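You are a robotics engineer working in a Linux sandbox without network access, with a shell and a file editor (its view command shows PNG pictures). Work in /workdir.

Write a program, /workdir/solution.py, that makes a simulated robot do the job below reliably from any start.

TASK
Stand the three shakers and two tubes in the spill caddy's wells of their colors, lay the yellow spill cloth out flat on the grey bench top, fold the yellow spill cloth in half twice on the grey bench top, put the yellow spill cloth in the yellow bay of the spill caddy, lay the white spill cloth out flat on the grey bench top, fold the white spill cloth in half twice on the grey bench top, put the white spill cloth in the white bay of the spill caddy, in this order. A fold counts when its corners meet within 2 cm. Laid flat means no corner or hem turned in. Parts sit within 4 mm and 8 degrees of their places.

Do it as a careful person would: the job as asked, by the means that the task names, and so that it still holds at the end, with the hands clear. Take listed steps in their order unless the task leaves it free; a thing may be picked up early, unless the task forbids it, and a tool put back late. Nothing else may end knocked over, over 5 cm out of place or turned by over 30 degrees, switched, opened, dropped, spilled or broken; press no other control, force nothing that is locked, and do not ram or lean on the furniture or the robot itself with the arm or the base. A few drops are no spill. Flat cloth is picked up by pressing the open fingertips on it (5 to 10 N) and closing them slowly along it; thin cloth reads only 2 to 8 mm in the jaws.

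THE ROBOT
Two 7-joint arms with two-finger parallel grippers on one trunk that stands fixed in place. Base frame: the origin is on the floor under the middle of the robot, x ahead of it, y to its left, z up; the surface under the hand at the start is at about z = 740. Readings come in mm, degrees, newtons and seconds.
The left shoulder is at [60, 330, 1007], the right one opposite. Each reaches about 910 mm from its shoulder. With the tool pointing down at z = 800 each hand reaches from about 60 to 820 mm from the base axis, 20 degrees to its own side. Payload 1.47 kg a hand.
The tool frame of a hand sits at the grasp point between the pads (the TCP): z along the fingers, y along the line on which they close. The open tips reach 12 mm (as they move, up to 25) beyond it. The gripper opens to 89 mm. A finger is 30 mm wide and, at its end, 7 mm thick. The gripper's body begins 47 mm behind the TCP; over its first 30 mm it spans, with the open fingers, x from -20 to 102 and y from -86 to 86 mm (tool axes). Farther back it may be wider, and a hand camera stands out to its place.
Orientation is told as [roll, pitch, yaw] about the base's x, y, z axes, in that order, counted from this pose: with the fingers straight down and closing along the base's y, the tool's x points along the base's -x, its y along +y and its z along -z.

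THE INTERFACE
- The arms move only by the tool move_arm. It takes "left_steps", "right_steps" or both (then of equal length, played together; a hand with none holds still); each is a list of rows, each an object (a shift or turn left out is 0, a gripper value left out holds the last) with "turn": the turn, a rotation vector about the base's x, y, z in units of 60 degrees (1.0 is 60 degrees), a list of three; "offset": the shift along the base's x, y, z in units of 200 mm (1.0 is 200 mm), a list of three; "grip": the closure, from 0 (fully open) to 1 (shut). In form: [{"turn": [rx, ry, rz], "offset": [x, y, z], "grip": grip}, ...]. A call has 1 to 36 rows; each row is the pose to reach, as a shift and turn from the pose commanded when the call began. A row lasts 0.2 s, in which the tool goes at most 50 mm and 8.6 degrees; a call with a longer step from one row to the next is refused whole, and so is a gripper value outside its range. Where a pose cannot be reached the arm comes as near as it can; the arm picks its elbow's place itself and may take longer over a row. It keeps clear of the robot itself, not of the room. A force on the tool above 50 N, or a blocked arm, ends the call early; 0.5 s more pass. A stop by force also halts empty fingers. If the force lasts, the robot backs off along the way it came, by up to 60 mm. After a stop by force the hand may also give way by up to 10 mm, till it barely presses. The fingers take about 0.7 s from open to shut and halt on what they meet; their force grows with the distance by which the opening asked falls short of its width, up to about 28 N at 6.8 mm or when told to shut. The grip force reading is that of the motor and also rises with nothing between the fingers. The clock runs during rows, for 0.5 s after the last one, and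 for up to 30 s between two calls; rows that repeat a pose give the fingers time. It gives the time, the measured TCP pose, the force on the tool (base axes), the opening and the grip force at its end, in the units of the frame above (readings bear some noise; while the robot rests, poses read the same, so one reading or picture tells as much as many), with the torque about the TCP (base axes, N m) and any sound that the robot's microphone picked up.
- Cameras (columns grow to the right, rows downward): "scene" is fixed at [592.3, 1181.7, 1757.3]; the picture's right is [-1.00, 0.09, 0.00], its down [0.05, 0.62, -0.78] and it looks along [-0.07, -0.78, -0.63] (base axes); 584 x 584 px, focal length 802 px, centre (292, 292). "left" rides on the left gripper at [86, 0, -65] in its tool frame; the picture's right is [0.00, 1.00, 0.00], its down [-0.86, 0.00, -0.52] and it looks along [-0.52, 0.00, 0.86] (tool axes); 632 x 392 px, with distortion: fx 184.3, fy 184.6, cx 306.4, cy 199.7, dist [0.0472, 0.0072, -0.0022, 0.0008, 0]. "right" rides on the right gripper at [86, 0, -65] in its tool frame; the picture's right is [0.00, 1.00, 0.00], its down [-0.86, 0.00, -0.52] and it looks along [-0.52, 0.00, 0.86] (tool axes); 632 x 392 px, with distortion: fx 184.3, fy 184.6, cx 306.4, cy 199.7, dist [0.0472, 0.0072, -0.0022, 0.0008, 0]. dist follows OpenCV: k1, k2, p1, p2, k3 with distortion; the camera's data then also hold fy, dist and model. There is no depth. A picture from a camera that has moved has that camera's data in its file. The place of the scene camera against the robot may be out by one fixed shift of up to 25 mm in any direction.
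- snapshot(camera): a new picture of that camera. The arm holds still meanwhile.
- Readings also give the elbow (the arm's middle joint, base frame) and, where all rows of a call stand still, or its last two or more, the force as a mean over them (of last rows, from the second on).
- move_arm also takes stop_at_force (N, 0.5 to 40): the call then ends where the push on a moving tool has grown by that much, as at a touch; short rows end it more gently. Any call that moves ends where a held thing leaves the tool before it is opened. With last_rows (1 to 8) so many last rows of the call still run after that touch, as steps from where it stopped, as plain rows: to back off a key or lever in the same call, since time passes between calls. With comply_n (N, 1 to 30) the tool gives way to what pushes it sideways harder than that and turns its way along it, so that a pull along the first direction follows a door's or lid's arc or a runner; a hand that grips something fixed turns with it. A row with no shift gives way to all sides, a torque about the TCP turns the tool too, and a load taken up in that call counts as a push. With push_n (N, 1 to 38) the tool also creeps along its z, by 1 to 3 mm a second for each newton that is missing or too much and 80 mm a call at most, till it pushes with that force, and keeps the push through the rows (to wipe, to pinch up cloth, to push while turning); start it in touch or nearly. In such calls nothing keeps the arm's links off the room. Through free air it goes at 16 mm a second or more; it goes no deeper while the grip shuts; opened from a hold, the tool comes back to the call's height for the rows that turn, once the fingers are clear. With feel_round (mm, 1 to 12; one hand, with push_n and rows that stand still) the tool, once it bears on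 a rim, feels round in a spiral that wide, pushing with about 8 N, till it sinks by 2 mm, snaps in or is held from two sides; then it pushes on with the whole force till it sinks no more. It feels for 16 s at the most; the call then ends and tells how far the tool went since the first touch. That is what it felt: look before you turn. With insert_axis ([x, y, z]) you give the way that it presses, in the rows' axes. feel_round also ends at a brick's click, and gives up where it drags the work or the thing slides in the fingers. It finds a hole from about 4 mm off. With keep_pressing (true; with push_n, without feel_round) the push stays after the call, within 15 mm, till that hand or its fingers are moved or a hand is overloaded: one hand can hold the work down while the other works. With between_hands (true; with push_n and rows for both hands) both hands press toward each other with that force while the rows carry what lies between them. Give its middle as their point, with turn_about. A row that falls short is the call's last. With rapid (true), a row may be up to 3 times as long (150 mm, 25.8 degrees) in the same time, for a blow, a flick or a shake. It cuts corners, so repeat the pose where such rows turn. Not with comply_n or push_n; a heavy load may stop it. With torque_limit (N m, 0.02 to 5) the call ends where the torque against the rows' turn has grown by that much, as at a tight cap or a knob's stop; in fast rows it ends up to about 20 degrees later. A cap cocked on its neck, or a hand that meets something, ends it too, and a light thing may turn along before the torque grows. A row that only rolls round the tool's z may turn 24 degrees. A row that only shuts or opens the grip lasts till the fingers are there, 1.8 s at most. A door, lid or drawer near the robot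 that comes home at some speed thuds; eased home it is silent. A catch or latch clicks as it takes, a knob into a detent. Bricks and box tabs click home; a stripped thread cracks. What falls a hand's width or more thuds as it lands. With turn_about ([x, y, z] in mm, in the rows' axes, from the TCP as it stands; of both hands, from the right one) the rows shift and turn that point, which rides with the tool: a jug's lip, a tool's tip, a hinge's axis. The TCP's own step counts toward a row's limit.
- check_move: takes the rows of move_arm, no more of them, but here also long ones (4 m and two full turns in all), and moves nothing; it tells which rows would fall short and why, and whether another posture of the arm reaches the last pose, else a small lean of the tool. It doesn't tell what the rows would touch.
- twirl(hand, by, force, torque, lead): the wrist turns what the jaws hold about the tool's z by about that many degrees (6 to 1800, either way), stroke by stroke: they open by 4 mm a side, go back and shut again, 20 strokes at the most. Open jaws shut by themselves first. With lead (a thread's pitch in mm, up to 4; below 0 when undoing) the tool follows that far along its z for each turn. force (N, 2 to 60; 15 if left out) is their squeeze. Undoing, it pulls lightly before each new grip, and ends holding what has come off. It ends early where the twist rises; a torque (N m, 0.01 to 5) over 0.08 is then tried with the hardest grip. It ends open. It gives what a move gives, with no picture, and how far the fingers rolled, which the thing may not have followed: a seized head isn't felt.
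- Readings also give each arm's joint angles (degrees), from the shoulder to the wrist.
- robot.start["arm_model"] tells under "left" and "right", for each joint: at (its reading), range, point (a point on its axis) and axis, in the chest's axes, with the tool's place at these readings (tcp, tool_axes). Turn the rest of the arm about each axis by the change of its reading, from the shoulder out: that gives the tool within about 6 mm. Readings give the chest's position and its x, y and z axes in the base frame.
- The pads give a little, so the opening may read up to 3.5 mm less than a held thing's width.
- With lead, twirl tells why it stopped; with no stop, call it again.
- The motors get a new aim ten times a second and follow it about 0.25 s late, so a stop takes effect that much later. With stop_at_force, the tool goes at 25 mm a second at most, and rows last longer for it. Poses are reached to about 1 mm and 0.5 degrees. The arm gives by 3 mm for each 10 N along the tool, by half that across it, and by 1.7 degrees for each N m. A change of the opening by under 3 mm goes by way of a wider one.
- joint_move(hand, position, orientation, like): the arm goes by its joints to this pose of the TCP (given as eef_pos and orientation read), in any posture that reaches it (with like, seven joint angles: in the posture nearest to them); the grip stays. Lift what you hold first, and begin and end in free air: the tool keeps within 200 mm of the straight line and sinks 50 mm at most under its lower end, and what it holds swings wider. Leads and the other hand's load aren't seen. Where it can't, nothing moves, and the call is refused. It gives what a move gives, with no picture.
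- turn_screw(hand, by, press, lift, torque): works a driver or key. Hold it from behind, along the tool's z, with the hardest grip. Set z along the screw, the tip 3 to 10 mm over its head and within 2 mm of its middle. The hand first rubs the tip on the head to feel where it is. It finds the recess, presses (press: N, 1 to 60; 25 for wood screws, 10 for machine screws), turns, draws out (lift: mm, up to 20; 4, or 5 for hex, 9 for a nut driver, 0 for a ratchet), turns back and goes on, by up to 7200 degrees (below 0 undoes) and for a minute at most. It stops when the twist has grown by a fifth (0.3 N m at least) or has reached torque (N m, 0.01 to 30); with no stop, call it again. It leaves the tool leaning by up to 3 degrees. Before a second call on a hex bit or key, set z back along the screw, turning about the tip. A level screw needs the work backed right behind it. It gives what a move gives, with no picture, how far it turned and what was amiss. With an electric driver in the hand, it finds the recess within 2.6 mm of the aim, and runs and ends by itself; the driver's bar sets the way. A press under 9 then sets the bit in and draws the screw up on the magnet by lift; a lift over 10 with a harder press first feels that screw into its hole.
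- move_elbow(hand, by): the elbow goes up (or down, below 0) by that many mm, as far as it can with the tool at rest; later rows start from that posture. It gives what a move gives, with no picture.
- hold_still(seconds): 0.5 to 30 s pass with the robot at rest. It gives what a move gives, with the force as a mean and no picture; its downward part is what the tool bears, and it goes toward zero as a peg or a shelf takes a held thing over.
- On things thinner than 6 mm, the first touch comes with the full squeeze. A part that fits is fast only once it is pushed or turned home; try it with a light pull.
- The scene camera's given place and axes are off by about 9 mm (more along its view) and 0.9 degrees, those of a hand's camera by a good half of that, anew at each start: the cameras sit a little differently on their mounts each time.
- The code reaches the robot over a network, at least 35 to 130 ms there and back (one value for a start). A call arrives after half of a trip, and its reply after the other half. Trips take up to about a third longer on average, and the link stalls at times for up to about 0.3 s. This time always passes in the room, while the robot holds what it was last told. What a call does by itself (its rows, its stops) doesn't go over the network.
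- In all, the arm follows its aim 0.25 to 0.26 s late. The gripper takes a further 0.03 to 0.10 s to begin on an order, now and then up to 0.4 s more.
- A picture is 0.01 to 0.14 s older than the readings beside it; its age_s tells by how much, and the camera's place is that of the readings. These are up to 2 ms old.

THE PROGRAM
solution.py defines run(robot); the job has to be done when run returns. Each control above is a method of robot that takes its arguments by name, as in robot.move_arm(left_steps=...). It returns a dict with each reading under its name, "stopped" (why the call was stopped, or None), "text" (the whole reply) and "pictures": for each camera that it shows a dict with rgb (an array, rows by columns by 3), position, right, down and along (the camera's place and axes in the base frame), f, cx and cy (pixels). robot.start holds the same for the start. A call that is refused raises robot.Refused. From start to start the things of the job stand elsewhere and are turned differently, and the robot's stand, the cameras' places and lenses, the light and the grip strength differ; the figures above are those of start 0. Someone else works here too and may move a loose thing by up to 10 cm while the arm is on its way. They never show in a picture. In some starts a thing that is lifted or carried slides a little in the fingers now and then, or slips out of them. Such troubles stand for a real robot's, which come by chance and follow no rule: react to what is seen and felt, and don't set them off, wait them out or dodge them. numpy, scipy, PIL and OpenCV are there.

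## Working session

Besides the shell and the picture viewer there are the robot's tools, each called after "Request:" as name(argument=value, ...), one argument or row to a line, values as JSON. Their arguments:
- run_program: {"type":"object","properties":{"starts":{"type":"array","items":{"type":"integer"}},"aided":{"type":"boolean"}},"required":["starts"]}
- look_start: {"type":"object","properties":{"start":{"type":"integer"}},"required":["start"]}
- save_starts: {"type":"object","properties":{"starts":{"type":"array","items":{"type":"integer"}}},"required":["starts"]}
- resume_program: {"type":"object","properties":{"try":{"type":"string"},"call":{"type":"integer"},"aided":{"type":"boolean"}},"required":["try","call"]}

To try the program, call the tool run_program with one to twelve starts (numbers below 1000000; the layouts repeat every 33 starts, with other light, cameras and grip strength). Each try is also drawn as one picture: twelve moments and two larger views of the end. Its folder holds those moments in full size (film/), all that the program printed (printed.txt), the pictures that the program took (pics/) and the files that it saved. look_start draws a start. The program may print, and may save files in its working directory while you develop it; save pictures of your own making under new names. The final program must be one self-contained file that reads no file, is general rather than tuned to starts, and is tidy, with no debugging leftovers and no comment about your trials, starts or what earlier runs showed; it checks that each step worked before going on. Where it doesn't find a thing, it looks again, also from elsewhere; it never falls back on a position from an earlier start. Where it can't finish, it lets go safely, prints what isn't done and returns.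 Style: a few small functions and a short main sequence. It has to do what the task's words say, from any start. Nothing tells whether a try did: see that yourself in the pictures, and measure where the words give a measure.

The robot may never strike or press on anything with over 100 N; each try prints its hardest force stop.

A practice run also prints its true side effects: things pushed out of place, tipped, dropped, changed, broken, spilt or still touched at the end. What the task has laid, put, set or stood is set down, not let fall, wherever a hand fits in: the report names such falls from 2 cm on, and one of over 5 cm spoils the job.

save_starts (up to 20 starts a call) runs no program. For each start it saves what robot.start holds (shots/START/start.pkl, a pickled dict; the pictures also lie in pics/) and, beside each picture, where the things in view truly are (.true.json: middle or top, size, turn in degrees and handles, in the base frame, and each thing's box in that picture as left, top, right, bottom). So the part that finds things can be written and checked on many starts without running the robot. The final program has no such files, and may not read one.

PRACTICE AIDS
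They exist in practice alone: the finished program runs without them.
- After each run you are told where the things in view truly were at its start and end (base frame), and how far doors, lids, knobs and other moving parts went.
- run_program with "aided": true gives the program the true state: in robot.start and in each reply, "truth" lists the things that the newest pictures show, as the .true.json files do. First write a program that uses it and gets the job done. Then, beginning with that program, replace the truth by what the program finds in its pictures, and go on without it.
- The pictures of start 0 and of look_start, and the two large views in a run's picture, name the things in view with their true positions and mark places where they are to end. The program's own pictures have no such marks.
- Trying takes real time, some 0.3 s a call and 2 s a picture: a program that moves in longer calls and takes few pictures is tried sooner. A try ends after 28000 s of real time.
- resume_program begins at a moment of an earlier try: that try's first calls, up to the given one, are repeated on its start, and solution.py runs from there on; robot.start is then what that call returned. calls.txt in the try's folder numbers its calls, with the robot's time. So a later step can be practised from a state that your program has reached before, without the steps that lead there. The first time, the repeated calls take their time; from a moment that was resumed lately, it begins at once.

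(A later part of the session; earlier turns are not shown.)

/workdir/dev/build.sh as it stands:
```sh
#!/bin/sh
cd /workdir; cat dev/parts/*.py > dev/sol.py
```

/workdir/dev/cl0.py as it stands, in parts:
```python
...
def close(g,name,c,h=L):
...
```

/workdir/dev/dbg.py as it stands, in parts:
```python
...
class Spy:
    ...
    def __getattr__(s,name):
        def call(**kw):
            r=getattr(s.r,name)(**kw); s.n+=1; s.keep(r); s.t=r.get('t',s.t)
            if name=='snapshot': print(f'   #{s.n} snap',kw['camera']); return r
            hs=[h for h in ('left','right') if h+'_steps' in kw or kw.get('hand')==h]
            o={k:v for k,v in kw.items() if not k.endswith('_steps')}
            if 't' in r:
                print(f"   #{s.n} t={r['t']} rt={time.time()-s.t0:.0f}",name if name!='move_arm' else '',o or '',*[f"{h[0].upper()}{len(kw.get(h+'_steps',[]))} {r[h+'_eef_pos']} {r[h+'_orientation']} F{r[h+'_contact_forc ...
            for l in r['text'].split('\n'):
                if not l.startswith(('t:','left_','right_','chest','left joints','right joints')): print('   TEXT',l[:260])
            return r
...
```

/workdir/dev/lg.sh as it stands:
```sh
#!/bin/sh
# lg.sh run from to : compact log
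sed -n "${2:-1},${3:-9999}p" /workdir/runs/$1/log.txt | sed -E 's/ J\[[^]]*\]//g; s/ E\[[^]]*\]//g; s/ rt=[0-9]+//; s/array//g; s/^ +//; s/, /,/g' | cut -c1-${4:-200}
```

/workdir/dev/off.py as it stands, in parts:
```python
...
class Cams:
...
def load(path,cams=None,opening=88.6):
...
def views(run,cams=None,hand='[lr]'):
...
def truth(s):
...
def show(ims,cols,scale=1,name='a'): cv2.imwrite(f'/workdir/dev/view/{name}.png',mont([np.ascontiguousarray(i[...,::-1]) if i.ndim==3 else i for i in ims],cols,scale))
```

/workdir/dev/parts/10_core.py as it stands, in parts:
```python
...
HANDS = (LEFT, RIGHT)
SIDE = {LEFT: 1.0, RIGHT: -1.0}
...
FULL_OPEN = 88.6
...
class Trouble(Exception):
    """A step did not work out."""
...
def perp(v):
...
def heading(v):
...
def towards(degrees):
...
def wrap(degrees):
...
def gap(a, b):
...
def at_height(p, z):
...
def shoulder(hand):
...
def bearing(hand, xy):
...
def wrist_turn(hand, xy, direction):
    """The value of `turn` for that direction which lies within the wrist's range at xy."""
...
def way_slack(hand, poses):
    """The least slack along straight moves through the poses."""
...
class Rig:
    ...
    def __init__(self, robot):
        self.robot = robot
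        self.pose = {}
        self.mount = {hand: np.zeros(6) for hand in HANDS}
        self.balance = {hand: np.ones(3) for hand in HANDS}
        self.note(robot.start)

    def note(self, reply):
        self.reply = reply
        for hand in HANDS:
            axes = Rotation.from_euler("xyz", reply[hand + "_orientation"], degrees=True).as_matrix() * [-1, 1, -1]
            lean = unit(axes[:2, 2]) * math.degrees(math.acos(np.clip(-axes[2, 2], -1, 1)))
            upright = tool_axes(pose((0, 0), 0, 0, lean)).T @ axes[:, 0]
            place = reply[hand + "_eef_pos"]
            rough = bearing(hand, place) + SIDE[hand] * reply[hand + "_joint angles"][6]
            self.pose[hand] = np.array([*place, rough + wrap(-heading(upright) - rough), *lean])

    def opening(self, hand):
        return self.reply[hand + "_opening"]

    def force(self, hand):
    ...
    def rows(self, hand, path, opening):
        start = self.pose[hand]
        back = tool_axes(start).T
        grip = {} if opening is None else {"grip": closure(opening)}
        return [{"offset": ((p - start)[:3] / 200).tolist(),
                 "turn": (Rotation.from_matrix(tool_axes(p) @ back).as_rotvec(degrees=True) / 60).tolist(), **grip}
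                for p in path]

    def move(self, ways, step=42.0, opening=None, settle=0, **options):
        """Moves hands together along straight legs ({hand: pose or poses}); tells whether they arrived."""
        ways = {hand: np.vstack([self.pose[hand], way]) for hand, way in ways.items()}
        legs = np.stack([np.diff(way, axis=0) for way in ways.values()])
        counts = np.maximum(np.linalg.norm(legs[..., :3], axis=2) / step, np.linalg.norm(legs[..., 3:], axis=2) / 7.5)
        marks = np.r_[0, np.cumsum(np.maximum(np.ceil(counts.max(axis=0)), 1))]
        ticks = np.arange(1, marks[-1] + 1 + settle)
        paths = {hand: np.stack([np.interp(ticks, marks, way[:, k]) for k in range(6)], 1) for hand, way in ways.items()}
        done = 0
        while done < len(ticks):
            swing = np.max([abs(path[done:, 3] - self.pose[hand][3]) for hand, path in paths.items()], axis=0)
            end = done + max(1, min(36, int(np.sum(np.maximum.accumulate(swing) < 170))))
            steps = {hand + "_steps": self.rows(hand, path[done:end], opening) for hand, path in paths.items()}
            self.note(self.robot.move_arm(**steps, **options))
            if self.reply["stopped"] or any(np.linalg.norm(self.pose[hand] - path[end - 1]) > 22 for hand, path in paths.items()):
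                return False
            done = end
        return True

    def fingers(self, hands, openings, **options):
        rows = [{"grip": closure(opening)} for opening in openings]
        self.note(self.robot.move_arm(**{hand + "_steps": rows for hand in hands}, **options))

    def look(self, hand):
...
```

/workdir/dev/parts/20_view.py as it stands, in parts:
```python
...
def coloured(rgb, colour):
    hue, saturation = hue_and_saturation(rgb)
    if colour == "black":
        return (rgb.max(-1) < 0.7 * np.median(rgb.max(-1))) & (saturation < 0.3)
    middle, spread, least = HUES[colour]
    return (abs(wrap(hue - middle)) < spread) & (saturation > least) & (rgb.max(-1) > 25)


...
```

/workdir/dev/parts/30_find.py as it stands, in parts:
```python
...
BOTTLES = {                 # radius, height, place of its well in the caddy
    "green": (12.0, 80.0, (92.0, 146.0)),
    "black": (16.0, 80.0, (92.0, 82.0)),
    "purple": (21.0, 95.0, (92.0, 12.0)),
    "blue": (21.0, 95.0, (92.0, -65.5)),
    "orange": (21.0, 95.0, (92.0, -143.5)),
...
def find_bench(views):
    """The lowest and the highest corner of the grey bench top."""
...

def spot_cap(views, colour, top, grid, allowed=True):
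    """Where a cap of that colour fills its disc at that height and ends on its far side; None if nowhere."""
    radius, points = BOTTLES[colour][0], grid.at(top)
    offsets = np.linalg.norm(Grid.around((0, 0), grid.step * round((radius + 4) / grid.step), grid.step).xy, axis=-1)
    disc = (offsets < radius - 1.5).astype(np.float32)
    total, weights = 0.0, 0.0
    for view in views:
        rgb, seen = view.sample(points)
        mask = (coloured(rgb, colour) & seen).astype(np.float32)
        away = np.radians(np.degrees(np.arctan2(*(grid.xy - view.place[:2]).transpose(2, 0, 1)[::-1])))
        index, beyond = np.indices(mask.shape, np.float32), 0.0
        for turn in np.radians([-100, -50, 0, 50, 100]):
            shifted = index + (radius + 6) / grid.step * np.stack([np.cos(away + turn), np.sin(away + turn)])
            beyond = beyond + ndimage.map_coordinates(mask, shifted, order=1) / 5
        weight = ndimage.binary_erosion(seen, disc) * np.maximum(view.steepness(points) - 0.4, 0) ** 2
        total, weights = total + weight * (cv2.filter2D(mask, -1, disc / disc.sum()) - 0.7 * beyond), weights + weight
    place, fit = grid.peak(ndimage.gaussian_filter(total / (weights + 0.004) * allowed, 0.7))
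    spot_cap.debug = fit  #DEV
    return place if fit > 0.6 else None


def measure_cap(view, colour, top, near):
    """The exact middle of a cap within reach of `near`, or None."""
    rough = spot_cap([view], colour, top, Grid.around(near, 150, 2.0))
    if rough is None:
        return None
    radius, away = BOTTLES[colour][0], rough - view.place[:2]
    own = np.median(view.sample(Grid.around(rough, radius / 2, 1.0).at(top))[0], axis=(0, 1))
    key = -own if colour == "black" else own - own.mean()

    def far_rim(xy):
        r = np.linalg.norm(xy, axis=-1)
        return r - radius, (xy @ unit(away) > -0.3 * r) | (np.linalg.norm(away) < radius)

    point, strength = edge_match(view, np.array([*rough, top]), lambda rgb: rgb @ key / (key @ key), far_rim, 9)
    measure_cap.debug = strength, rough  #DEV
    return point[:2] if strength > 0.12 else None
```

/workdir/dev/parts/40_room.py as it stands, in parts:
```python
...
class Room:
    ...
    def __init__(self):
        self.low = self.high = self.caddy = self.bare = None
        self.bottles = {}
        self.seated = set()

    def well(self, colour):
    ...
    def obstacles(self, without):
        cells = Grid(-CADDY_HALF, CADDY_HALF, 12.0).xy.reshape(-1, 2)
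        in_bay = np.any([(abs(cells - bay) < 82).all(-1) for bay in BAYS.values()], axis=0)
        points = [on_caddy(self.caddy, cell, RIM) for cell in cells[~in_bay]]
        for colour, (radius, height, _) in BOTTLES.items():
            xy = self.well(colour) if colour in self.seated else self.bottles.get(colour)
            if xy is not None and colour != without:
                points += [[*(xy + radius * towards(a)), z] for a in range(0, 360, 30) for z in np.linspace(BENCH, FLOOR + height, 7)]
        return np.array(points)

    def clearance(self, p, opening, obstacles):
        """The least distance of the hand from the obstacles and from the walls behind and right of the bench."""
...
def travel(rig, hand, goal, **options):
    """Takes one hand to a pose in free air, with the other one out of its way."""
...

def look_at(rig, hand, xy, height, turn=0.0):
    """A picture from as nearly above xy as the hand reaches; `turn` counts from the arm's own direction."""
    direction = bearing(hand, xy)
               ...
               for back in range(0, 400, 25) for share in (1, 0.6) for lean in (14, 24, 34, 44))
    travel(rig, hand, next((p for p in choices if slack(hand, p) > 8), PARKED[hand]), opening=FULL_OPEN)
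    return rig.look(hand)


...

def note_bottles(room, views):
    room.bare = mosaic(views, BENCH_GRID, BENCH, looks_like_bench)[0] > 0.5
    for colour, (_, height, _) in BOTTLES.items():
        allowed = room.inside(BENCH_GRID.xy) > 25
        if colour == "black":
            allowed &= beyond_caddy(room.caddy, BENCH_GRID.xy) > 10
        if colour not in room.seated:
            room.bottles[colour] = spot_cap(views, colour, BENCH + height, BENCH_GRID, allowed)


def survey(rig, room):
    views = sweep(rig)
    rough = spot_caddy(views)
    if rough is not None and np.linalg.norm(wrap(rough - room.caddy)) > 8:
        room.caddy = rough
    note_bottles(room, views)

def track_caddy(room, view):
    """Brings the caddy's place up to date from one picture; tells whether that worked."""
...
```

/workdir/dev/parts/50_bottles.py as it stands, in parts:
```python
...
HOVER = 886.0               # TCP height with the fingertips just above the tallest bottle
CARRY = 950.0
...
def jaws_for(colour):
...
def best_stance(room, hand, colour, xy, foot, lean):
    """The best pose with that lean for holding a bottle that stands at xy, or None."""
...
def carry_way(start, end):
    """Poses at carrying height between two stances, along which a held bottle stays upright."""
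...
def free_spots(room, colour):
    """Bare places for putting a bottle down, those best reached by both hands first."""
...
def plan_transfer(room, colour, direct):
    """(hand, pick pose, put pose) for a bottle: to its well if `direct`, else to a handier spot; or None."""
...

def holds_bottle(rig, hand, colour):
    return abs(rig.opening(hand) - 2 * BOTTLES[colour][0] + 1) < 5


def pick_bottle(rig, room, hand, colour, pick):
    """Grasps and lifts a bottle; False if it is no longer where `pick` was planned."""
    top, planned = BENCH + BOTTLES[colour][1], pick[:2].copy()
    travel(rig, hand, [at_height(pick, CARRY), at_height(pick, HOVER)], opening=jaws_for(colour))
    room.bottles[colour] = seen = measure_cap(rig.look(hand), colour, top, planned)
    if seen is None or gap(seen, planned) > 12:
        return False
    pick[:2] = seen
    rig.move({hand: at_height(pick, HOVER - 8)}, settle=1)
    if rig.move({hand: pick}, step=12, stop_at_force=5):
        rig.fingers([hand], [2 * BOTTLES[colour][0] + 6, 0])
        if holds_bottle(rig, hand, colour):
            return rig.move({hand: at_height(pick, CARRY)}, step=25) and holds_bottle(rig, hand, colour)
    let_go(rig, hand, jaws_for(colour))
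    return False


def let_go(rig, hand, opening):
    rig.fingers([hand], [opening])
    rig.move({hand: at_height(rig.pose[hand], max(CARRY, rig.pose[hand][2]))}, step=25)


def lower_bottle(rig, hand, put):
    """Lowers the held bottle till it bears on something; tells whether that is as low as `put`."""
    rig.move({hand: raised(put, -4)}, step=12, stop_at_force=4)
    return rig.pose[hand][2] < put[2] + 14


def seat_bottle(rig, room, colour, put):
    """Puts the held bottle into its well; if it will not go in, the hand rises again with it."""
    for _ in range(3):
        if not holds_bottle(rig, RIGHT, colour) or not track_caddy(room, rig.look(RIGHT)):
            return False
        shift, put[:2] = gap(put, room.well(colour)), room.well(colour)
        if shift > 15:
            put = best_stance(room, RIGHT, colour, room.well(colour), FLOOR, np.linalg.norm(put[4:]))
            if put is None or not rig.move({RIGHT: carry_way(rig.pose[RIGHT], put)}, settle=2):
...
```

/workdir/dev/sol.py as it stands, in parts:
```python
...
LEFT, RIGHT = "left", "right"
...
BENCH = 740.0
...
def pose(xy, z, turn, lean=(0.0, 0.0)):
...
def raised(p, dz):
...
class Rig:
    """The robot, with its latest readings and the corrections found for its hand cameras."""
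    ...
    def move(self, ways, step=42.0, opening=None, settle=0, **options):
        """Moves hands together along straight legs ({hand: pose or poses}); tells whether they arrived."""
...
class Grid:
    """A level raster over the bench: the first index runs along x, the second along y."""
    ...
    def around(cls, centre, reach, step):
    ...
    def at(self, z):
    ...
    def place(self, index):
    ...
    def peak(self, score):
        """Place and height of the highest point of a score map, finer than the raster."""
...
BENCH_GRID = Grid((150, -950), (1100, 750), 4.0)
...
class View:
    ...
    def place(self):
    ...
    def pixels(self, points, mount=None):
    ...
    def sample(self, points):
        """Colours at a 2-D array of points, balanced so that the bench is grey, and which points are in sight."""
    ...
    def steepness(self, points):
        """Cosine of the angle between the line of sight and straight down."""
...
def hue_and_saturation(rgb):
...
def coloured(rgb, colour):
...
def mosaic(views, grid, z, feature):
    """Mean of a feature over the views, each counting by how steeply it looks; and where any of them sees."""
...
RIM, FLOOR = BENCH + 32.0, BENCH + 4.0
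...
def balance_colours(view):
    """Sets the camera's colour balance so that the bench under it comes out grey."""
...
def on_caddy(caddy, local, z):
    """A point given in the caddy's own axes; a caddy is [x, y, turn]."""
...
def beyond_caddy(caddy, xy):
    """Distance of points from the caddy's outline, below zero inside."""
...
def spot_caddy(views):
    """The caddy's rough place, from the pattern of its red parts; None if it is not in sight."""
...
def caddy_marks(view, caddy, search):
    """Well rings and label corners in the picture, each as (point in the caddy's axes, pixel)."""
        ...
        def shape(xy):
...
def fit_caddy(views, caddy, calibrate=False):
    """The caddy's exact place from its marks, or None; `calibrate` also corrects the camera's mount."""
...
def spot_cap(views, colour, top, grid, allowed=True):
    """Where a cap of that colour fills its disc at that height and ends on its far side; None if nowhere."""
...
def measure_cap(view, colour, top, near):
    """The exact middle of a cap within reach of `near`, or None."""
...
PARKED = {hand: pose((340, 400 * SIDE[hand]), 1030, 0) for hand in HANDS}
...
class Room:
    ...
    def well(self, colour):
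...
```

View /workdir/dev/view/a.png

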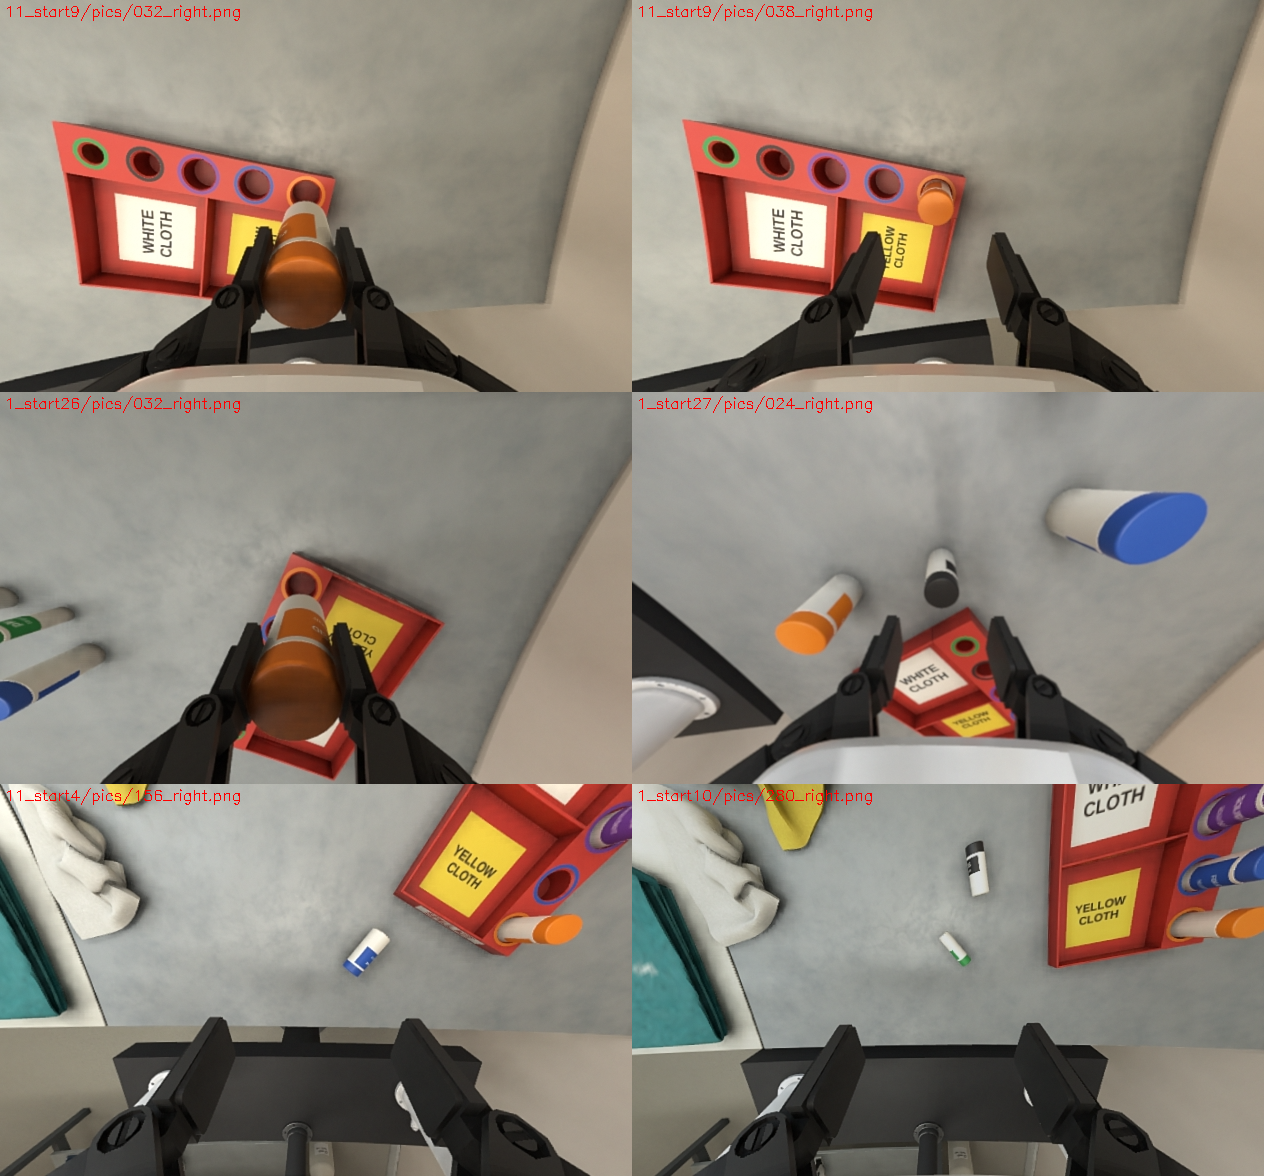

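```bash
cd /workdir
cat > solution.py <<'E'
import sys; sys.path.insert(0,'/workdir/dev')
from sol import *
def run(robot):
    np.set_printoptions(precision=1,suppress=True,linewidth=250)
    rig=Rig(robot); f=open('log.txt','w')
    rig.move({RIGHT:pose((500,-200),1000,0),LEFT:PARKED[LEFT]},settle=3)
    aim=rig.pose[RIGHT].copy()
    rng=np.random.default_rng(1)
    def go(p,tag,**k):
        nonlocal aim
        rig.pose[RIGHT]=aim; rig.move({RIGHT:p},**k); aim=p.copy()
        print(tag,rig.pose[RIGHT]-aim,end=' | ',file=f)
    for i in range(8):
        p=pose((rng.uniform(400,650),rng.uniform(-400,-100)),1020,rng.uniform(-60,60))
        go(p,'far',settle=2); go(p,'same'); go(raised(p,-90),'down',step=12,stop_at_force=5); go(raised(p,-100),'10',step=12,stop_at_force=5); go(raised(p,-100)+[1,1,0,0,0,0],'1,1'); go(raised(p,-130)+[1,1,0,0,0,0],'30',step=12,stop_at_force=5); print(file=f)
    f.close()
E
cd dev; cat > t5.py <<'E'
from off import *
np.set_printoptions(precision=1,suppress=True)
V=views('011_start27',hand='r'); balance_colours(V[3]); V[0].mount[:]=[-3.6,2.7,-6.8,-.1,-.2,-.3]
cams=Cams(); cams.mount[RIGHT]=V[0].mount; cams.balance[RIGHT]=V[0].balance
v=load(V[7].path,cams,58)
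print(measure_cap(v,'black',820,np.array([579,-119.])),spot_cap.debug,getattr(measure_cap,'debug',0))
g=Grid.around((579,-119),150,2.); rgb,seen=v.sample(g.at(820))
show([np.clip(rgb*(0.5+0.5*seen[...,None]),0,255).astype('u1'),(coloured(rgb,'black')*255).astype('u1')],2,3)
E
python3 t5.py
```

```text
None 0.8481406534430418 (np.float64(0.0), array([ 577. , -126.7]))
```

Request:
run_program(
  starts=[0],
)

```text
start 0: the program ran to its end; ended at 94 s after 50 calls; force stops 0; side effects: none; picture: runs/012_start0/film.png
truly, at the start (base frame, mm): spill caddy middle [436.0, -390.0, 756.0], turned 107.0 degrees; orange acid neutralizer shaker middle [503.0, -135.0, 787.0], turned -74.0 degrees; blue base neutralizer shaker middle [532.0, -62.0, 787.0], turned 178.0 degrees; purple absorbent shaker middle [808.0, 47.0, 787.0], turned 160.0 degrees; black waste bag tube middle [732.0, 16.0, 780.0], turned -96.0 degrees; green test strip tube middle [744.0, 136.0, 780.0], turned 138.0 degrees; yellow spill cloth middle [726.0, 347.0, 759.0]; grey bench top top [599.0, -98.0, 740.0], turned -90.0 degrees; yellow bay of the spill caddy top [531.0, -392.0, 744.0], turned 107.0 degrees; white spill cloth middle [512.0, 419.0, 760.0]; white bay of the spill caddy top [358.0, -444.0, 744.0], turned 107.0 degrees
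truly, at the end (base frame, mm): spill caddy middle [436.0, -390.0, 756.0], turned 107.0 degrees; orange acid neutralizer shaker middle [503.0, -135.0, 787.0], turned -74.0 degrees; blue base neutralizer shaker middle [532.0, -62.0, 787.0], turned 178.0 degrees; purple absorbent shaker middle [808.0, 47.0, 787.0], turned 160.0 degrees; black waste bag tube middle [732.0, 16.0, 780.0], turned -96.0 degrees; green test strip tube middle [744.0, 136.0, 780.0], turned 138.0 degrees; yellow spill cloth middle [726.0, 347.0, 759.0]; grey bench top top [599.0, -98.0, 740.0], turned -90.0 degrees; yellow bay of the spill caddy top [531.0, -392.0, 744.0], turned 107.0 degrees; white spill cloth middle [512.0, 419.0, 760.0]; white bay of the spill caddy top [358.0, -444.0, 744.0], turned 107.0 degrees; folded teal scrub top middle [429.0, 688.0, 769.0], turned -89.0 degrees; folded teal scrub top middle [436.0, 691.0, 749.0], turned -91.0 degrees
```

```bash
cd /workdir; sed -E 's/ +/ /g; s/\[ /[/g; s/\. /.0 /g' runs/012_start0/log.txt | python3 -c "
import sys,re
for l in sys.stdin:
    print(' | '.join(m[0]+' '+' '.join(m[1].split()[:3]) for m in re.findall(r'(\S+) \[([^]]*)\]',l)))"
```

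```text
far -0.8 -0.0 0.8 | same -0.9 -0.1 0.8 | down -1.1 0.9 -0.1 | 10 0.1 0.8 -0.6 | 1,1 0.3 1.0 -0.1 | 30 -1.3 1.3 0.0
far -1.4 0.6 -0.9 | same -1.5 0.8 -0.8 | down -1.2 -0.3 -0.2 | 10 -1.4 -0.0 -0.7 | 1,1 -0.5 1.0 0.1 | 30 -0.9 0.9 -0.1
far 1.5 1.0 0.6 | same 1.6 1.0 0.3 | down -0.0 0.1 -1.7 | 10 -0.6 0.9 -1.5 | 1,1 -0.0 -0.3 -1.4 | 30 0.2 1.2 -0.1
far 0.7 1.4 2.4 | same 0.9 1.5 2.3 | down 0.5 1.3 0.4 | 10 0.7 0.0 -0.6 | 1,1 1.5 0.5 -0.7 | 30 -0.5 -0.5 -0.4
far 3.2 -0.0 2.1 | same 3.0 -0.0 1.8 | down 0.1 -0.3 0.7 | 10 0.1 -0.4 1.0 | 1,1 0.8 1.0 0.7 | 30 -0.3 2.0 0.0
far -2.7 0.2 -0.2 | same -2.8 0.4 -0.5 | down 0.6 0.4 1.0 | 10 0.1 -0.5 1.4 | 1,1 0.3 -0.2 1.3 | 30 -1.3 1.4 0.2
far 0.4 0.0 -0.5 | same 0.3 0.1 -0.4 | down 0.1 -0.9 0.9 | 10 0.2 -0.8 0.6 | 1,1 0.3 -0.3 0.7 | 30 0.5 0.7 1.2
far -0.4 1.8 2.3 | same -0.4 1.8 2.1 | down 0.3 1.0 0.8 | 10 -0.8 1.3 0.5 | 1,1 -0.6 -0.1 0.7 | 30 -0.0 1.2 2.0
```

View /workdir/dev/view/a.png

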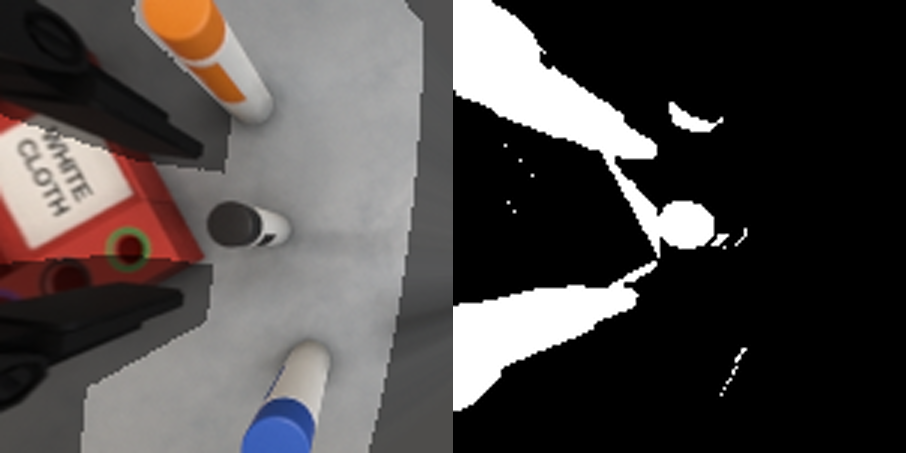

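```bash
cd /workdir/dev; cat >> t5.py <<'E'
print(spot_cap([v],'black',820,g), v.place)
m=coloured(rgb,'black')&seen; ii=np.argwhere(m[60:90,66:95]); print(g.place(ii.mean(0)+[60,66]), g.low, g.xy.shape)
print(np.median(rgb.max(-1)), rgb[75,60:90].max(-1).round())
E
python3 t5.py
```

```text
None 0.8481406534430418 (np.float64(0.0), array([ 577. , -126.7]))
[ 577.  -126.7] [587.  -32.7 957.4]
[ 579.2 -116.4] [ 429. -269.] (151, 151, 2)
151.83348 [ 89.  84.  82.  89.  92.  94.  98. 101.  99.  53.  43.  46.  45.  45.
  45.  46.  48.  49.  49.  52.  51.  54.  58.  71.  49.  43.  42. 131.
 195. 193.]
```

```bash
cd /workdir/dev; python3 - <<'E'
p='parts/30_find.py'; s=open(p).read()
a=s.index('def spot_cap'); b=s.index('def measure_cap')
s=s[:a]+'''def spot_cap(views, colour, top, grid, allowed=True):
    """Where a cap of that colour best fills its disc at that height and ends on its far side; and how well."""
    radius, points = BOTTLES[colour][0], grid.at(top)
    offsets = np.linalg.norm(Grid.around((0, 0), grid.step * round((radius + 4) / grid.step), grid.step).xy, axis=-1)
    disc = (offsets < radius - 1.5).astype(np.float32)
    total, weights = 0.0, 0.0
    for view in views:
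        rgb, seen = view.sample(points)
        mask = (coloured(rgb, colour) & seen).astype(np.float32)
        away = np.arctan2(grid.xy[..., 1] - view.place[1], grid.xy[..., 0] - view.place[0])
        index, beyond = np.indices(mask.shape, np.float32), 0.0
        for turn in np.radians([-100, -50, 0, 50, 100]):
            shifted = index + (radius + 6) / grid.step * np.stack([np.cos(away + turn), np.sin(away + turn)])
            beyond = beyond + ndimage.map_coordinates(mask, shifted, order=1) / 5
        weight = ndimage.binary_erosion(seen, disc) * np.maximum(view.steepness(points) - 0.4, 0) ** 2
        total, weights = total + weight * (cv2.filter2D(mask, -1, disc / disc.sum()) ** 2 - 0.5 * beyond), weights + weight
    return grid.peak(ndimage.gaussian_filter(total / (weights + 0.004) * allowed, 0.7))


def pale(rgb):
    grey = hue_and_saturation(rgb)[1] < 0.2
    return grey & (rgb[..., 1] > 1.1 * np.median(rgb[grey][:, 1])) if grey.any() else grey


def spot_fallen(views, colour, grid, allowed=True):
    """Where a bottle best seems to lie, as [x, y, direction from its foot to its cap]; and how well."""
    radius, height, _ = BOTTLES[colour]
    cap = mosaic(views, grid, BENCH + radius, lambda rgb: coloured(rgb, colour))[0]
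    body = mosaic(views, grid, BENCH + radius, lambda rgb: coloured(rgb, colour) | pale(rgb))[0]
    offsets, found = Grid.around((0, 0), 72, grid.step).xy, []

    def contrast(feature, outside, counted):
        inner, outer = outside < -1.5, (outside > 3) & (outside < 11) & counted
        return cv2.filter2D(feature, -1, (inner / inner.sum() - outer / outer.sum()).astype(np.float32))

    for turn in np.arange(0, 360, 2 * grid.step):
        along, across = offsets @ towards(turn), abs(offsets @ perp(towards(turn))) - radius
        score = contrast(cap, np.maximum(abs(along - height / 2 + 7) - 7, across), along > height / 2 - 14)
        score = score + contrast(body, np.maximum(abs(along) - height / 2, across), True)
        place, fit = grid.peak(score / 2 * allowed)
        found.append((fit, *place, turn))
    return np.array(max(found)[1:]), max(found)[0]


'''+s[b:]
s=s.replace('''    rough = spot_cap([view], colour, top, Grid.around(near, 150, 2.0))
    if rough is None:
        return None''','''    rough, fit = spot_cap([view], colour, top, Grid.around(near, 150, 2.0))
    if fit < 0.5:
        return None''').replace('''    measure_cap.debug = strength, rough  #DEV
''','').replace('far_rim, 9)','far_rim, 10)')
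open(p,'w').write(s)
E
sh build.sh; cat > t6.py <<'E'
from off import *
import time
np.set_printoptions(precision=0,suppress=True)
for run,sl in (('011_start4',slice(-6,None)),('011_start10',slice(-6,None)),('011_start27',slice(2,8)),('011_start19',slice(2,8)),('011_start17',slice(2,8))):
    V=views(run); balance_colours(V[6]); balance_colours(V[7]); V=V[sl]; lo,hi=find_bench(V)
    ok=(BENCH_GRID.xy>lo+25).all(-1)&(BENCH_GRID.xy<hi-25).all(-1); t0=time.time()
    print(run,' | '.join(f"{c} S{a[0]} {a[1]:.2f} L{b[0]} {b[1]:.2f}" for c in BOTTLES for a,b in [(spot_cap(V,c,BENCH+BOTTLES[c][1],BENCH_GRID,ok),spot_fallen(V,c,BENCH_GRID,ok))]),round(time.time()-t0,1))
E
python3 t6.py
```

```text
011_start4 green S[ 743. -545.] 0.69 L[ 764. -574.  320.] 0.54 | black S[ 969. -641.] 0.60 L[1025. -705.  264.] 0.63 | purple S[ 625. -483.] 0.85 L[ 633. -498.  304.] 0.62 | blue S[ 436. -120.] 0.25 L[ 444. -149.  144.] 0.78 | orange S[ 487. -406.] 0.91 L[ 496. -411.  208.] 0.70 4.0
011_start10 green S[441. -79.] 0.23 L[452. -66. 224.] 0.82 | black S[ 435. -694.] 0.64 L[ 961. -756.  352.] 0.67 | purple S[ 644. -455.] 0.89 L[ 654. -462.  304.] 0.59 | blue S[ 567. -469.] 0.90 L[ 569. -474.  272.] 0.72 | orange S[ 490. -482.] 0.93 L[ 476. -494.  272.] 0.72 3.9
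011_start27 green S[677. 193.] 0.62 L[703. 207. 224.] 0.42 | black S[ 923. -464.] 0.67 L[ 948. -753.  352.] 0.72 | purple S[676.  23.] 0.86 L[711.  31. 160.] 0.42 | blue S[716. -89.] 0.68 L[719. -94.  56.] 0.54 | orange S[ 450. -144.] 0.71 L[ 419. -149.    0.] 0.47 4.0
011_start19 green S[626. 184.] 0.56 L[523. 451. 136.] 0.33 | black S[714. -64.] 0.73 L[ 467. -632.    0.] 0.75 | purple S[815.  13.] 0.85 L[835.  29.  40.] 0.42 | blue S[472. -32.] 0.76 L[470. -58.  96.] 0.48 | orange S[627. 335.] 0.90 L[644. 369. 288.] 0.43 4.1
011_start17 green S[700. -23.] 0.57 L[710. -26.  88.] 0.34 | black S[ 952. -620.] 0.62 L[1012. -685.  272.] 0.84 | purple S[ 597. -101.] 0.81 L[603. -65. 248.] 0.42 | blue S[556. 134.] 0.74 L[563. 102.  96.] 0.43 | orange S[902. -92.] 0.79 L[934. -82.   0.] 0.64 4.2
```

```bash
cd /workdir/dev; python3 - <<'E'
p='parts/20_view.py'; s=open(p).read()
s=s.replace('''        return (rgb.max(-1) < 0.7 * np.median(rgb.max(-1))) & (saturation < 0.3)''','''        surroundings = cv2.morphologyEx(rgb.max(-1), cv2.MORPH_CLOSE, np.ones((25, 25), np.uint8))
        return (rgb.max(-1) < 0.64 * surroundings) & (saturation < 0.3)''')
open(p,'w').write(s)
E
sh build.sh; sed -i 's/for c in BOTTLES/for c in ["black"]/; s/(.011_start17.,slice(2,8))/*[(f"011_start{k}",slice(2,8)) for k in (17,0,1,4,9,10,22,26,28,29)]/' t6.py; python3 t6.py; python3 t5.py | head -1
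```

```text
011_start4 black S[ 688. -519.] 0.58 L[757. 338. 264.] 0.69 0.9
011_start10 black S[230. 170.] 0.72 L[ 596. -101.    8.] 0.69 0.9
011_start27 black S[250.  66.] 0.69 L[696. 301. 280.] 0.64 0.9
011_start19 black S[715. -64.] 0.71 L[747. 442. 280.] 0.62 0.8
011_start17 black S[683. 336.] 0.59 L[749. 346. 272.] 0.74 0.9
011_start0 black S[727.  13.] 0.80 L[673. 367.   0.] 0.50 0.8
011_start1 black S[ 411. -108.] 0.77 L[ 403. -101.  248.] 0.61 0.9
011_start4 black S[610. 100.] 0.72 L[757. 338. 264.] 0.68 0.8
011_start9 black S[579. 146.] 0.72 L[700. 300. 264.] 0.48 0.8
011_start10 black S[232. 171.] 0.72 L[ 227. -429.  192.] 0.51 0.8
011_start22 black S[ 246. -216.] 0.67 L[685. 493. 288.] 0.60 0.8
011_start26 black S[725. 153.] 0.72 L[761. 146. 200.] 0.53 0.8
011_start28 black S[590. 250.] 0.80 L[696. 395. 272.] 0.70 0.8
011_start29 black S[395. -68.] 0.79 L[394. -90. 144.] 0.58 0.8Traceback (most recent call last):
  File "/workdir/dev/t5.py", line 6, in <module>
    print(measure_cap(v,'black',820,np.array([579,-119.])),spot_cap.debug,getattr(measure_cap,'debug',0))
                                                           ^^^^^^^^^^^^^^
AttributeError: 'function' object has no attribute 'debug'
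```

```bash
cd /workdir/dev; python3 - <<'E'
p='parts/20_view.py'; s=open(p).read()
s=s.replace('''        surroundings = cv2.morphologyEx(rgb.max(-1), cv2.MORPH_CLOSE, np.ones((25, 25), np.uint8))
        return (rgb.max(-1) < 0.64 * surroundings) & (saturation < 0.3)''','''        value = rgb.max(-1)
        surroundings = cv2.morphologyEx(value, cv2.MORPH_CLOSE, np.ones((25, 25), np.uint8))
        return (value < 0.64 * np.minimum(surroundings, 1.08 * np.median(value))) & (saturation < 0.3)''')
open(p,'w').write(s)
p='parts/30_find.py'; s=open(p).read()
s=s.replace('** 2 - 0.5 * beyond','** 2 - 0.65 * beyond')
open(p,'w').write(s)
E
sh build.sh; sed -i 's/lo+25/lo+60/; s/hi-25/hi-40/' t6.py; python3 t6.py; sed -i 's/,spot_cap.debug,getattr(measure_cap,.debug.,0)//' t5.py; python3 t5.py | head -2
```

```text
011_start4 black S[ 688. -519.] 0.56 L[ 707. -529.  296.] 0.54 0.9
011_start10 black S[ 262. -414.] 0.19 L[ 596. -101.    8.] 0.66 0.8
011_start27 black S[ 580. -124.] 0.55 L[ 583. -115.  280.] 0.58 0.8
011_start19 black S[715. -64.] 0.71 L[718. -74.  72.] 0.53 0.8
011_start17 black S[573.  30.] 0.56 L[726. 323.   0.] 0.55 0.8
011_start0 black S[727.  13.] 0.79 L[735.  19.  72.] 0.41 0.8
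011_start1 black S[ 411. -108.] 0.75 L[ 403. -101.  248.] 0.62 0.8
011_start4 black S[609. 100.] 0.68 L[727. 315.   0.] 0.52 0.9
011_start9 black S[580. 146.] 0.70 L[ 495. -136.  248.] 0.29 0.8
011_start10 black S[538. -77.] 0.70 L[544. -62. 272.] 0.42 0.8
011_start22 black S[515.  98.] 0.56 L[530. 499. 312.] 0.52 0.8
011_start26 black S[725. 153.] 0.66 L[ 449. -350.  240.] 0.48 0.8
011_start28 black S[590. 250.] 0.76 L[674. 369.   0.] 0.40 0.8
011_start29 black S[395. -68.] 0.77 L[394. -90. 144.] 0.57 0.8
[ 577.7 -115.7]
(array([ 577.6, -115.1]), 0.9428851302640513) [587.  -32.7 957.4]
```

```bash
cd /workdir/dev; python3 - <<'E'
p='parts/10_core.py'; s=open(p).read()
s=s.replace('''        self.pose = {}
''','''        self.pose, self.aim = {}, {}
''')
s=s.replace('''        self.note(robot.start)

    def note(self, reply):
        self.reply = reply
''','''        self.note(robot.start, dict.fromkeys(HANDS))

    def note(self, reply, aims):
        """Takes in a reply; `aims` gives the poses that were commanded, or None where the robot chose its own."""
        self.reply = reply
''')
s=s.replace('''rough + wrap(-heading(upright) - rough), *lean])
''','''rough + wrap(-heading(upright) - rough), *lean])
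        for hand, aim in aims.items():
            kept = aim is not None and not reply.get("stopped") and np.linalg.norm(aim - self.pose[hand]) < 6
            self.aim[hand] = 0.8 * aim + 0.2 * self.pose[hand] if kept else self.pose[hand].copy()
''')
s=s.replace("        start = self.pose[hand]\n","        start = self.aim[hand]\n")
s=s.replace("np.vstack([self.pose[hand], way])","np.vstack([self.aim[hand], way])")
s=s.replace("self.note(self.robot.move_arm(**steps, **options))","self.note(self.robot.move_arm(**steps, **options), {hand: path[end - 1] for hand, path in paths.items()})")
s=s.replace('''        self.note(self.robot.move_arm(**{hand + "_steps": rows for hand in hands}, **options))''','''        reply = self.robot.move_arm(**{hand + "_steps": rows for hand in hands}, **options)
        self.note(reply, dict.fromkeys(hands) if options else {})''')
open(p,'w').write(s)

p='parts/40_room.py'; s=open(p).read()
s=s.replace('''        self.bottles = {}
        self.seated = set()
''','''        self.bottles = {}           # colour: [x, y] if standing, [x, y, direction] if fallen, None if not known
        self.seated = set()
        self.misses = []            # (colour, place) of sightings that a close look did not bear out
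''')
s=s.replace("*(xy + radius * towards(a))","*(xy[:2] + radius * towards(a))")
s=s.replace("PARKED[hand]), opening=FULL_OPEN)\n    return rig.look(hand)","PARKED[hand]), opening=opening)\n    return rig.look(hand)").replace("def look_at(rig, hand, xy, height, turn=0.0):","def look_at(rig, hand, xy, height, turn=0.0, opening=FULL_OPEN):")
a=s.index('def note_bottles'); b=s.index('def survey')
s=s[:a]+'''def note_bottles(room, views):
    room.bare = mosaic(views, BENCH_GRID, BENCH, looks_like_bench)[0] > 0.5
    for colour in BOTTLES.keys() - room.seated:
        allowed = (room.inside(BENCH_GRID.xy) > 25) & (BENCH_GRID.xy[..., 0] > room.low[0] + 60 * (colour == "black"))
        for place in [place for name, place in room.misses if name == colour]:
            allowed &= np.linalg.norm(BENCH_GRID.xy - place[:2], axis=-1) > 25
        place, fit = spot_cap(views, colour, BENCH + BOTTLES[colour][1], BENCH_GRID, allowed)
        if fit < 0.42:
            place, fit = spot_fallen(views, colour, BENCH_GRID, allowed)
        room.bottles[colour] = place if fit > 0.42 else None


'''+s[b:]
a=s.index('def track_caddy')
s=s[:a]+'''def caddy_in_place(room, view):
    """Whether the picture shows the caddy where it was; small shifts are taken over."""
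    exact = fit_caddy([view], room.caddy)
    if exact is not None:
        room.caddy = exact
        return True
    marks = caddy_marks(view, room.caddy, 5)
    return any(gap(view.pixels(on_caddy(room.caddy, local, local[2])), pixel) < 1.5 for local, pixel in marks)


def find_caddy(rig, room, opening):
    """Looks for the caddy from above, with whatever the right hand holds."""
    for height, turn in ((1080, 0), (1110, 70), (1110, -70)):
        view = look_at(rig, RIGHT, room.caddy[:2], height, turn, opening)
        rough = spot_caddy([view])
        if rough is not None:
            exact = fit_caddy([view], rough)
            room.caddy = rough if exact is None else exact
            if exact is not None:
                return


'''
open(p,'w').write(s)

p='parts/50_bottles.py'; s=open(p).read()
a=s.index('def holds_bottle')
s=s[:a]+'''def holds_bottle(rig, hand, colour):
    return abs(rig.opening(hand) - 2 * BOTTLES[colour][0] + 1) < 5


def let_go(rig, hand, opening):
    rig.fingers([hand], [opening])
    rig.move({hand: at_height(rig.aim[hand], max(CARRY, rig.aim[hand][2]))}, step=25)


def grasp_bottle(rig, hand, colour):
    """Shuts the fingers and lifts; tells whether the bottle came along."""
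    rig.fingers([hand], [2 * BOTTLES[colour][0] + 6, 0])
    if holds_bottle(rig, hand, colour):
        rig.move({hand: at_height(rig.aim[hand], CARRY)}, step=25)
    else:
        let_go(rig, hand, jaws_for(colour))
    return holds_bottle(rig, hand, colour)


def pick_bottle(rig, room, hand, colour, pick):
    """Lifts a standing bottle; returns how far its axis lies to the camera side of the TCP, or None."""
    travel(rig, hand, [at_height(pick, CARRY), at_height(pick, HOVER)], opening=jaws_for(colour))
    room.bottles[colour] = seen = measure_cap(rig.look(hand), colour, BENCH + BOTTLES[colour][1], pick)
    print("seen", colour, seen, pick[3:])  #DEV
    if seen is None:
        room.misses.append((colour, pick))
    if seen is None or gap(seen, pick) > 12:
        return None
    pick = pose(seen, *pick[2:4], pick[4:])
    rig.move({hand: at_height(pick, HOVER - 8)})
    room.bottles[colour] = None
    if not rig.move({hand: pick}, step=12, stop_at_force=5):
        return let_go(rig, hand, jaws_for(colour))
    offset = (seen - rig.pose[hand][:2]) @ towards(pick[3])
    return offset if grasp_bottle(rig, hand, colour) else None


def lower_bottle(rig, hand, put):
    """Lowers the held bottle till it bears on something; tells whether that is about as low as `put`."""
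    rig.move({hand: raised(put, -8)}, step=12, stop_at_force=4)
    return rig.pose[hand][2] < put[2] + 16


def over_well(rig, room, colour, put):
    """Carries the held bottle over its well, wherever the caddy now is; returns the stance there, or None."""
    lean = np.linalg.norm(put[4:])
    for _ in range(3):
        if put is None or not rig.move({RIGHT: carry_way(rig.aim[RIGHT], put)}, settle=2):
            return None
        if not caddy_in_place(room, rig.look(RIGHT)):
            find_caddy(rig, room, opening=None)
            if gap(put, room.well(colour)) < 12:
                rig.move({RIGHT: at_height(put, CARRY)}, settle=2)
        if gap(put, room.well(colour)) < 12:
            return put if holds_bottle(rig, RIGHT, colour) else None
        put = best_stance(room, RIGHT, colour, room.well(colour), FLOOR, lean)
    return None


def insert_bottle(rig, put):
    """Lowers the held bottle into the well under it, feeling for the hole if it lands on the rim."""
    on_rim = raised(put, RIM - FLOOR)
    rig.move({RIGHT: at_height(put, CARRY - 8)})
    for _ in range(3):
        if lower_bottle(rig, RIGHT, put):
            return True
        if rig.pose[RIGHT][2] > on_rim[2] + 14:
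            return False
        touched = rig.pose[RIGHT][2]
        rig.move({RIGHT: at_height(put, touched + 4)})
    if lower_bottle(rig, RIGHT, put):
        return True
    rig.fingers([RIGHT], [0, 0], push_n=6, feel_round=5, insert_axis=[0, 0, -1])
    return rig.pose[RIGHT][2] < put[2] + 16


def put_down(rig, room, hand, colour, way):
    rig.move({hand: way[:-1]}, settle=1)
    if holds_bottle(rig, hand, colour):
        lower_bottle(rig, hand, way[-1])
    let_go(rig, hand, jaws_for(colour))
    room.misses.clear()


def free_stance(room, hand, colour, lean):
    stances = (best_stance(room, hand, colour, spot, BENCH, lean) for spot in free_spots(room, colour))
    stance = next((p for p in stances if p is not None), None)
    if stance is None:
        raise Trouble(f"there is no free spot for the {colour} bottle")
    return stance


def set_aside(rig, room, hand, colour, put):
    put_down(rig, room, hand, colour, carry_way(rig.aim[hand], put) + [put])
    room.bottles[colour] = put[:2]


def is_seated(room, view, colour):
    cap = Grid.around(room.well(colour), 60, 2.0)
    inside = np.linalg.norm(cap.xy - room.well(colour), axis=-1) < BOTTLES[colour][0] - 4
    return coloured(view.sample(cap.at(FLOOR + BOTTLES[colour][1]))[0], colour)[inside].mean() > 0.75


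def transfer(rig, room, colour, direct, plan):
    hand, pick, put = plan
    lean = np.linalg.norm(put[4:])
    offset = pick_bottle(rig, room, hand, colour, pick)
    if offset is None:
        return
    if not direct:
        return set_aside(rig, room, hand, colour, put)
    put = over_well(rig, room, colour, put)
    print("well", colour, room.well(colour), offset, room.caddy)  #DEV
    if put is not None and insert_bottle(rig, pose(room.well(colour) - offset * towards(put[3]), *put[2:4], put[4:])):
        let_go(rig, hand, jaws_for(colour))
        view = rig.look(hand)
        caddy_in_place(room, view)
        if is_seated(room, view, colour):
            room.seated.add(colour)
    elif holds_bottle(rig, hand, colour):
        rig.move({hand: at_height(rig.aim[hand], CARRY)}, step=25)
        set_aside(rig, room, hand, colour, free_stance(room, hand, colour, lean))


def fallen_grips(room, colour, lying):
    """Ways to take a fallen bottle, as (hand, pose): slanted to stand it up, or else from straight above."""
    axis, obstacles = towards(lying[2]), room.obstacles(without=colour)
    for hand in (RIGHT, LEFT):
        near_cap = lying[:2] + (BOTTLES[colour][1] / 2 - 18) * axis
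        p = pose(near_cap, BENCH + 31, wrist_turn(hand, near_cap, lying[2]), -30 * axis)
        if way_slack(hand, [p, at_height(p, CARRY)]) > 3 and room.clearance(p, jaws_for(colour), obstacles) > 6:
            yield hand, p
    upright = [(hand, pose(lying, BENCH + 27, wrist_turn(hand, lying, lying[2] + flip))) for hand in HANDS for flip in (0, 180)]
    upright = [(hand, p) for hand, p in upright if way_slack(hand, [p, at_height(p, CARRY)]) > 0]
    yield from sorted(upright, key=lambda grip: -room.clearance(raised(grip[1], 34), jaws_for(colour), obstacles))


def raise_fallen(rig, room, colour):
    """Stands a fallen bottle on a free spot, or first lays it there if the slanted hand cannot get at it."""
    rough, room.bottles[colour] = room.bottles[colour], None
    view = look_at(rig, RIGHT if rough[1] < 150 else LEFT, rough[:2], 1020)
    lying, fit = spot_fallen([view], colour, Grid.around(rough, 160, 2.0))
    hand, pick = next(fallen_grips(room, colour, lying), (None, None))
    print("fallen", colour, lying, fit, hand, pick)  #DEV
    if fit < 0.55 or hand is None:
        return room.misses.append((colour, rough))
    slanted = pick[4:].any()
    put = free_stance(room, hand, colour, 60 if slanted else 0)
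    if not slanted:
        put = pose(put, BENCH + 30, wrist_turn(hand, put, bearing(hand, put) - 50 * SIDE[hand] + pick[3] - lying[2]))
    travel(rig, hand, [at_height(pick, CARRY), at_height(pick, HOVER)], opening=jaws_for(colour))
    if not rig.move({hand: pick}, step=12, stop_at_force=5):
        rig.move({hand: raised(rig.aim[hand], 3)})
    if grasp_bottle(rig, hand, colour):
        put_down(rig, room, hand, colour, [pose(put, CARRY, put[3]), at_height(put, CARRY), put])


def next_transfer(room):
    """The handiest bottle to move next, as (colour, direct, plan), or None."""
    waiting = [colour for colour in BOTTLES.keys() - room.seated if room.bottles[colour] is not None]
    waiting.sort(key=lambda colour: gap(room.bottles[colour], shoulder(RIGHT)))
    for direct in (True, False):
        plans = [(colour, direct, plan) for colour in waiting for plan in [plan_transfer(room, colour, direct)] if plan]
        if plans:
            return min(plans, key=lambda choice: np.linalg.norm(choice[2][1][4:]))
    return None


def stock_bottles(rig, room):
    for _ in range(30):
        waiting = [colour for colour in BOTTLES if colour not in room.seated]
        if not waiting:
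            return
        if any(room.bottles[colour] is None for colour in waiting):
            survey(rig, room)
        fallen = [colour for colour in waiting if room.bottles[colour] is not None and len(room.bottles[colour]) == 3]
        choice = None if fallen else next_transfer(room)
        print("transfer", choice and choice[:2], {c: room.bottles[c] for c in waiting}, choice and choice[2])  #DEV
        if fallen:
            raise_fallen(rig, room, fallen[0])
        elif choice is not None:
            transfer(rig, room, *choice)
        else:
            room.bottles[waiting[0]] = None
    raise Trouble("not in their wells: " + ", ".join(waiting))


'''
open(p,'w').write(s)
p='dbg.py'; s=open(p).read()
s=s.replace("print(f'   #{s.n} snap',kw['camera'])","print(f'   #{s.n} snap',(sorted(__import__('glob').glob('pics/*.png')) or [kw['camera']])[-1])")
open(p,'w').write(s)
E
sh build.sh; python3 t4.py | head -3; grep -n "misses" parts/*.py
```

```text
0 ora0 blu0 bla15 gre40 pur40 0.8
1 bla0 pur0 ora0 blu0 gre28 0.6
2 ora0 bla0 blu0 pur0 gre40 0.7
parts/40_room.py:31:        self.misses = []            # (colour, place) of sightings that a close look did not bear out
parts/40_room.py:118:        for place in [place for name, place in room.misses if name == colour]:
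parts/50_bottles.py:83:        room.misses.append((colour, pick))
parts/50_bottles.py:139:    room.misses.clear()
parts/50_bottles.py:203:        return room.misses.append((colour, rough))
```

```bash
cd /workdir/dev; cat > t7.py <<'E'
from off import *
ims=[]
for s in range(33):
    T=truth(s); b=np.array(T['grey bench top']['top'][:2]); c=np.r_[T['spill caddy']['centre'][:2],T['spill caddy']['yaw']]
    g=Grid((180,-500),(900,650),4.0); im=np.zeros((*g.xy.shape[:2],3),'u1')
    im[(abs(g.xy-b)<[395,596]).all(-1)]=130; im[beyond_caddy(c,g.xy)<0]=(200,30,30)
    for col,(r,h,w) in BOTTLES.items(): im[np.linalg.norm(g.xy-on_caddy(c,w,0)[:2],axis=-1)<r]=(30,30,220)
    for n,k in (('yellow',(230,220,40)),('white',(255,255,255))):
        if n+' spill cloth' in T:
            P=np.array(T[n+' spill cloth']['corners'])[:,:2]; cv2.fillConvexPoly(im,cv2.convexHull(((P-g.low)/4)[:,::-1].astype('i4')),k)
    for h in HANDS:
        im[abs(np.linalg.norm(g.xy-shoulder(h)[:2],axis=-1)-715)<3]=(0,200,0)
    im=im[::-1,::-1].copy(); cv2.putText(im,str(s),(3,14),0,.5,(255,255,255),1); cv2.rectangle(im,(100,100),(162,162),(255,160,0),1); im[:,0]=255; im[0]=255; ims.append(im)
show(ims,6,0.75)
E
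python3 t7.py
```

```text
(no output)
```

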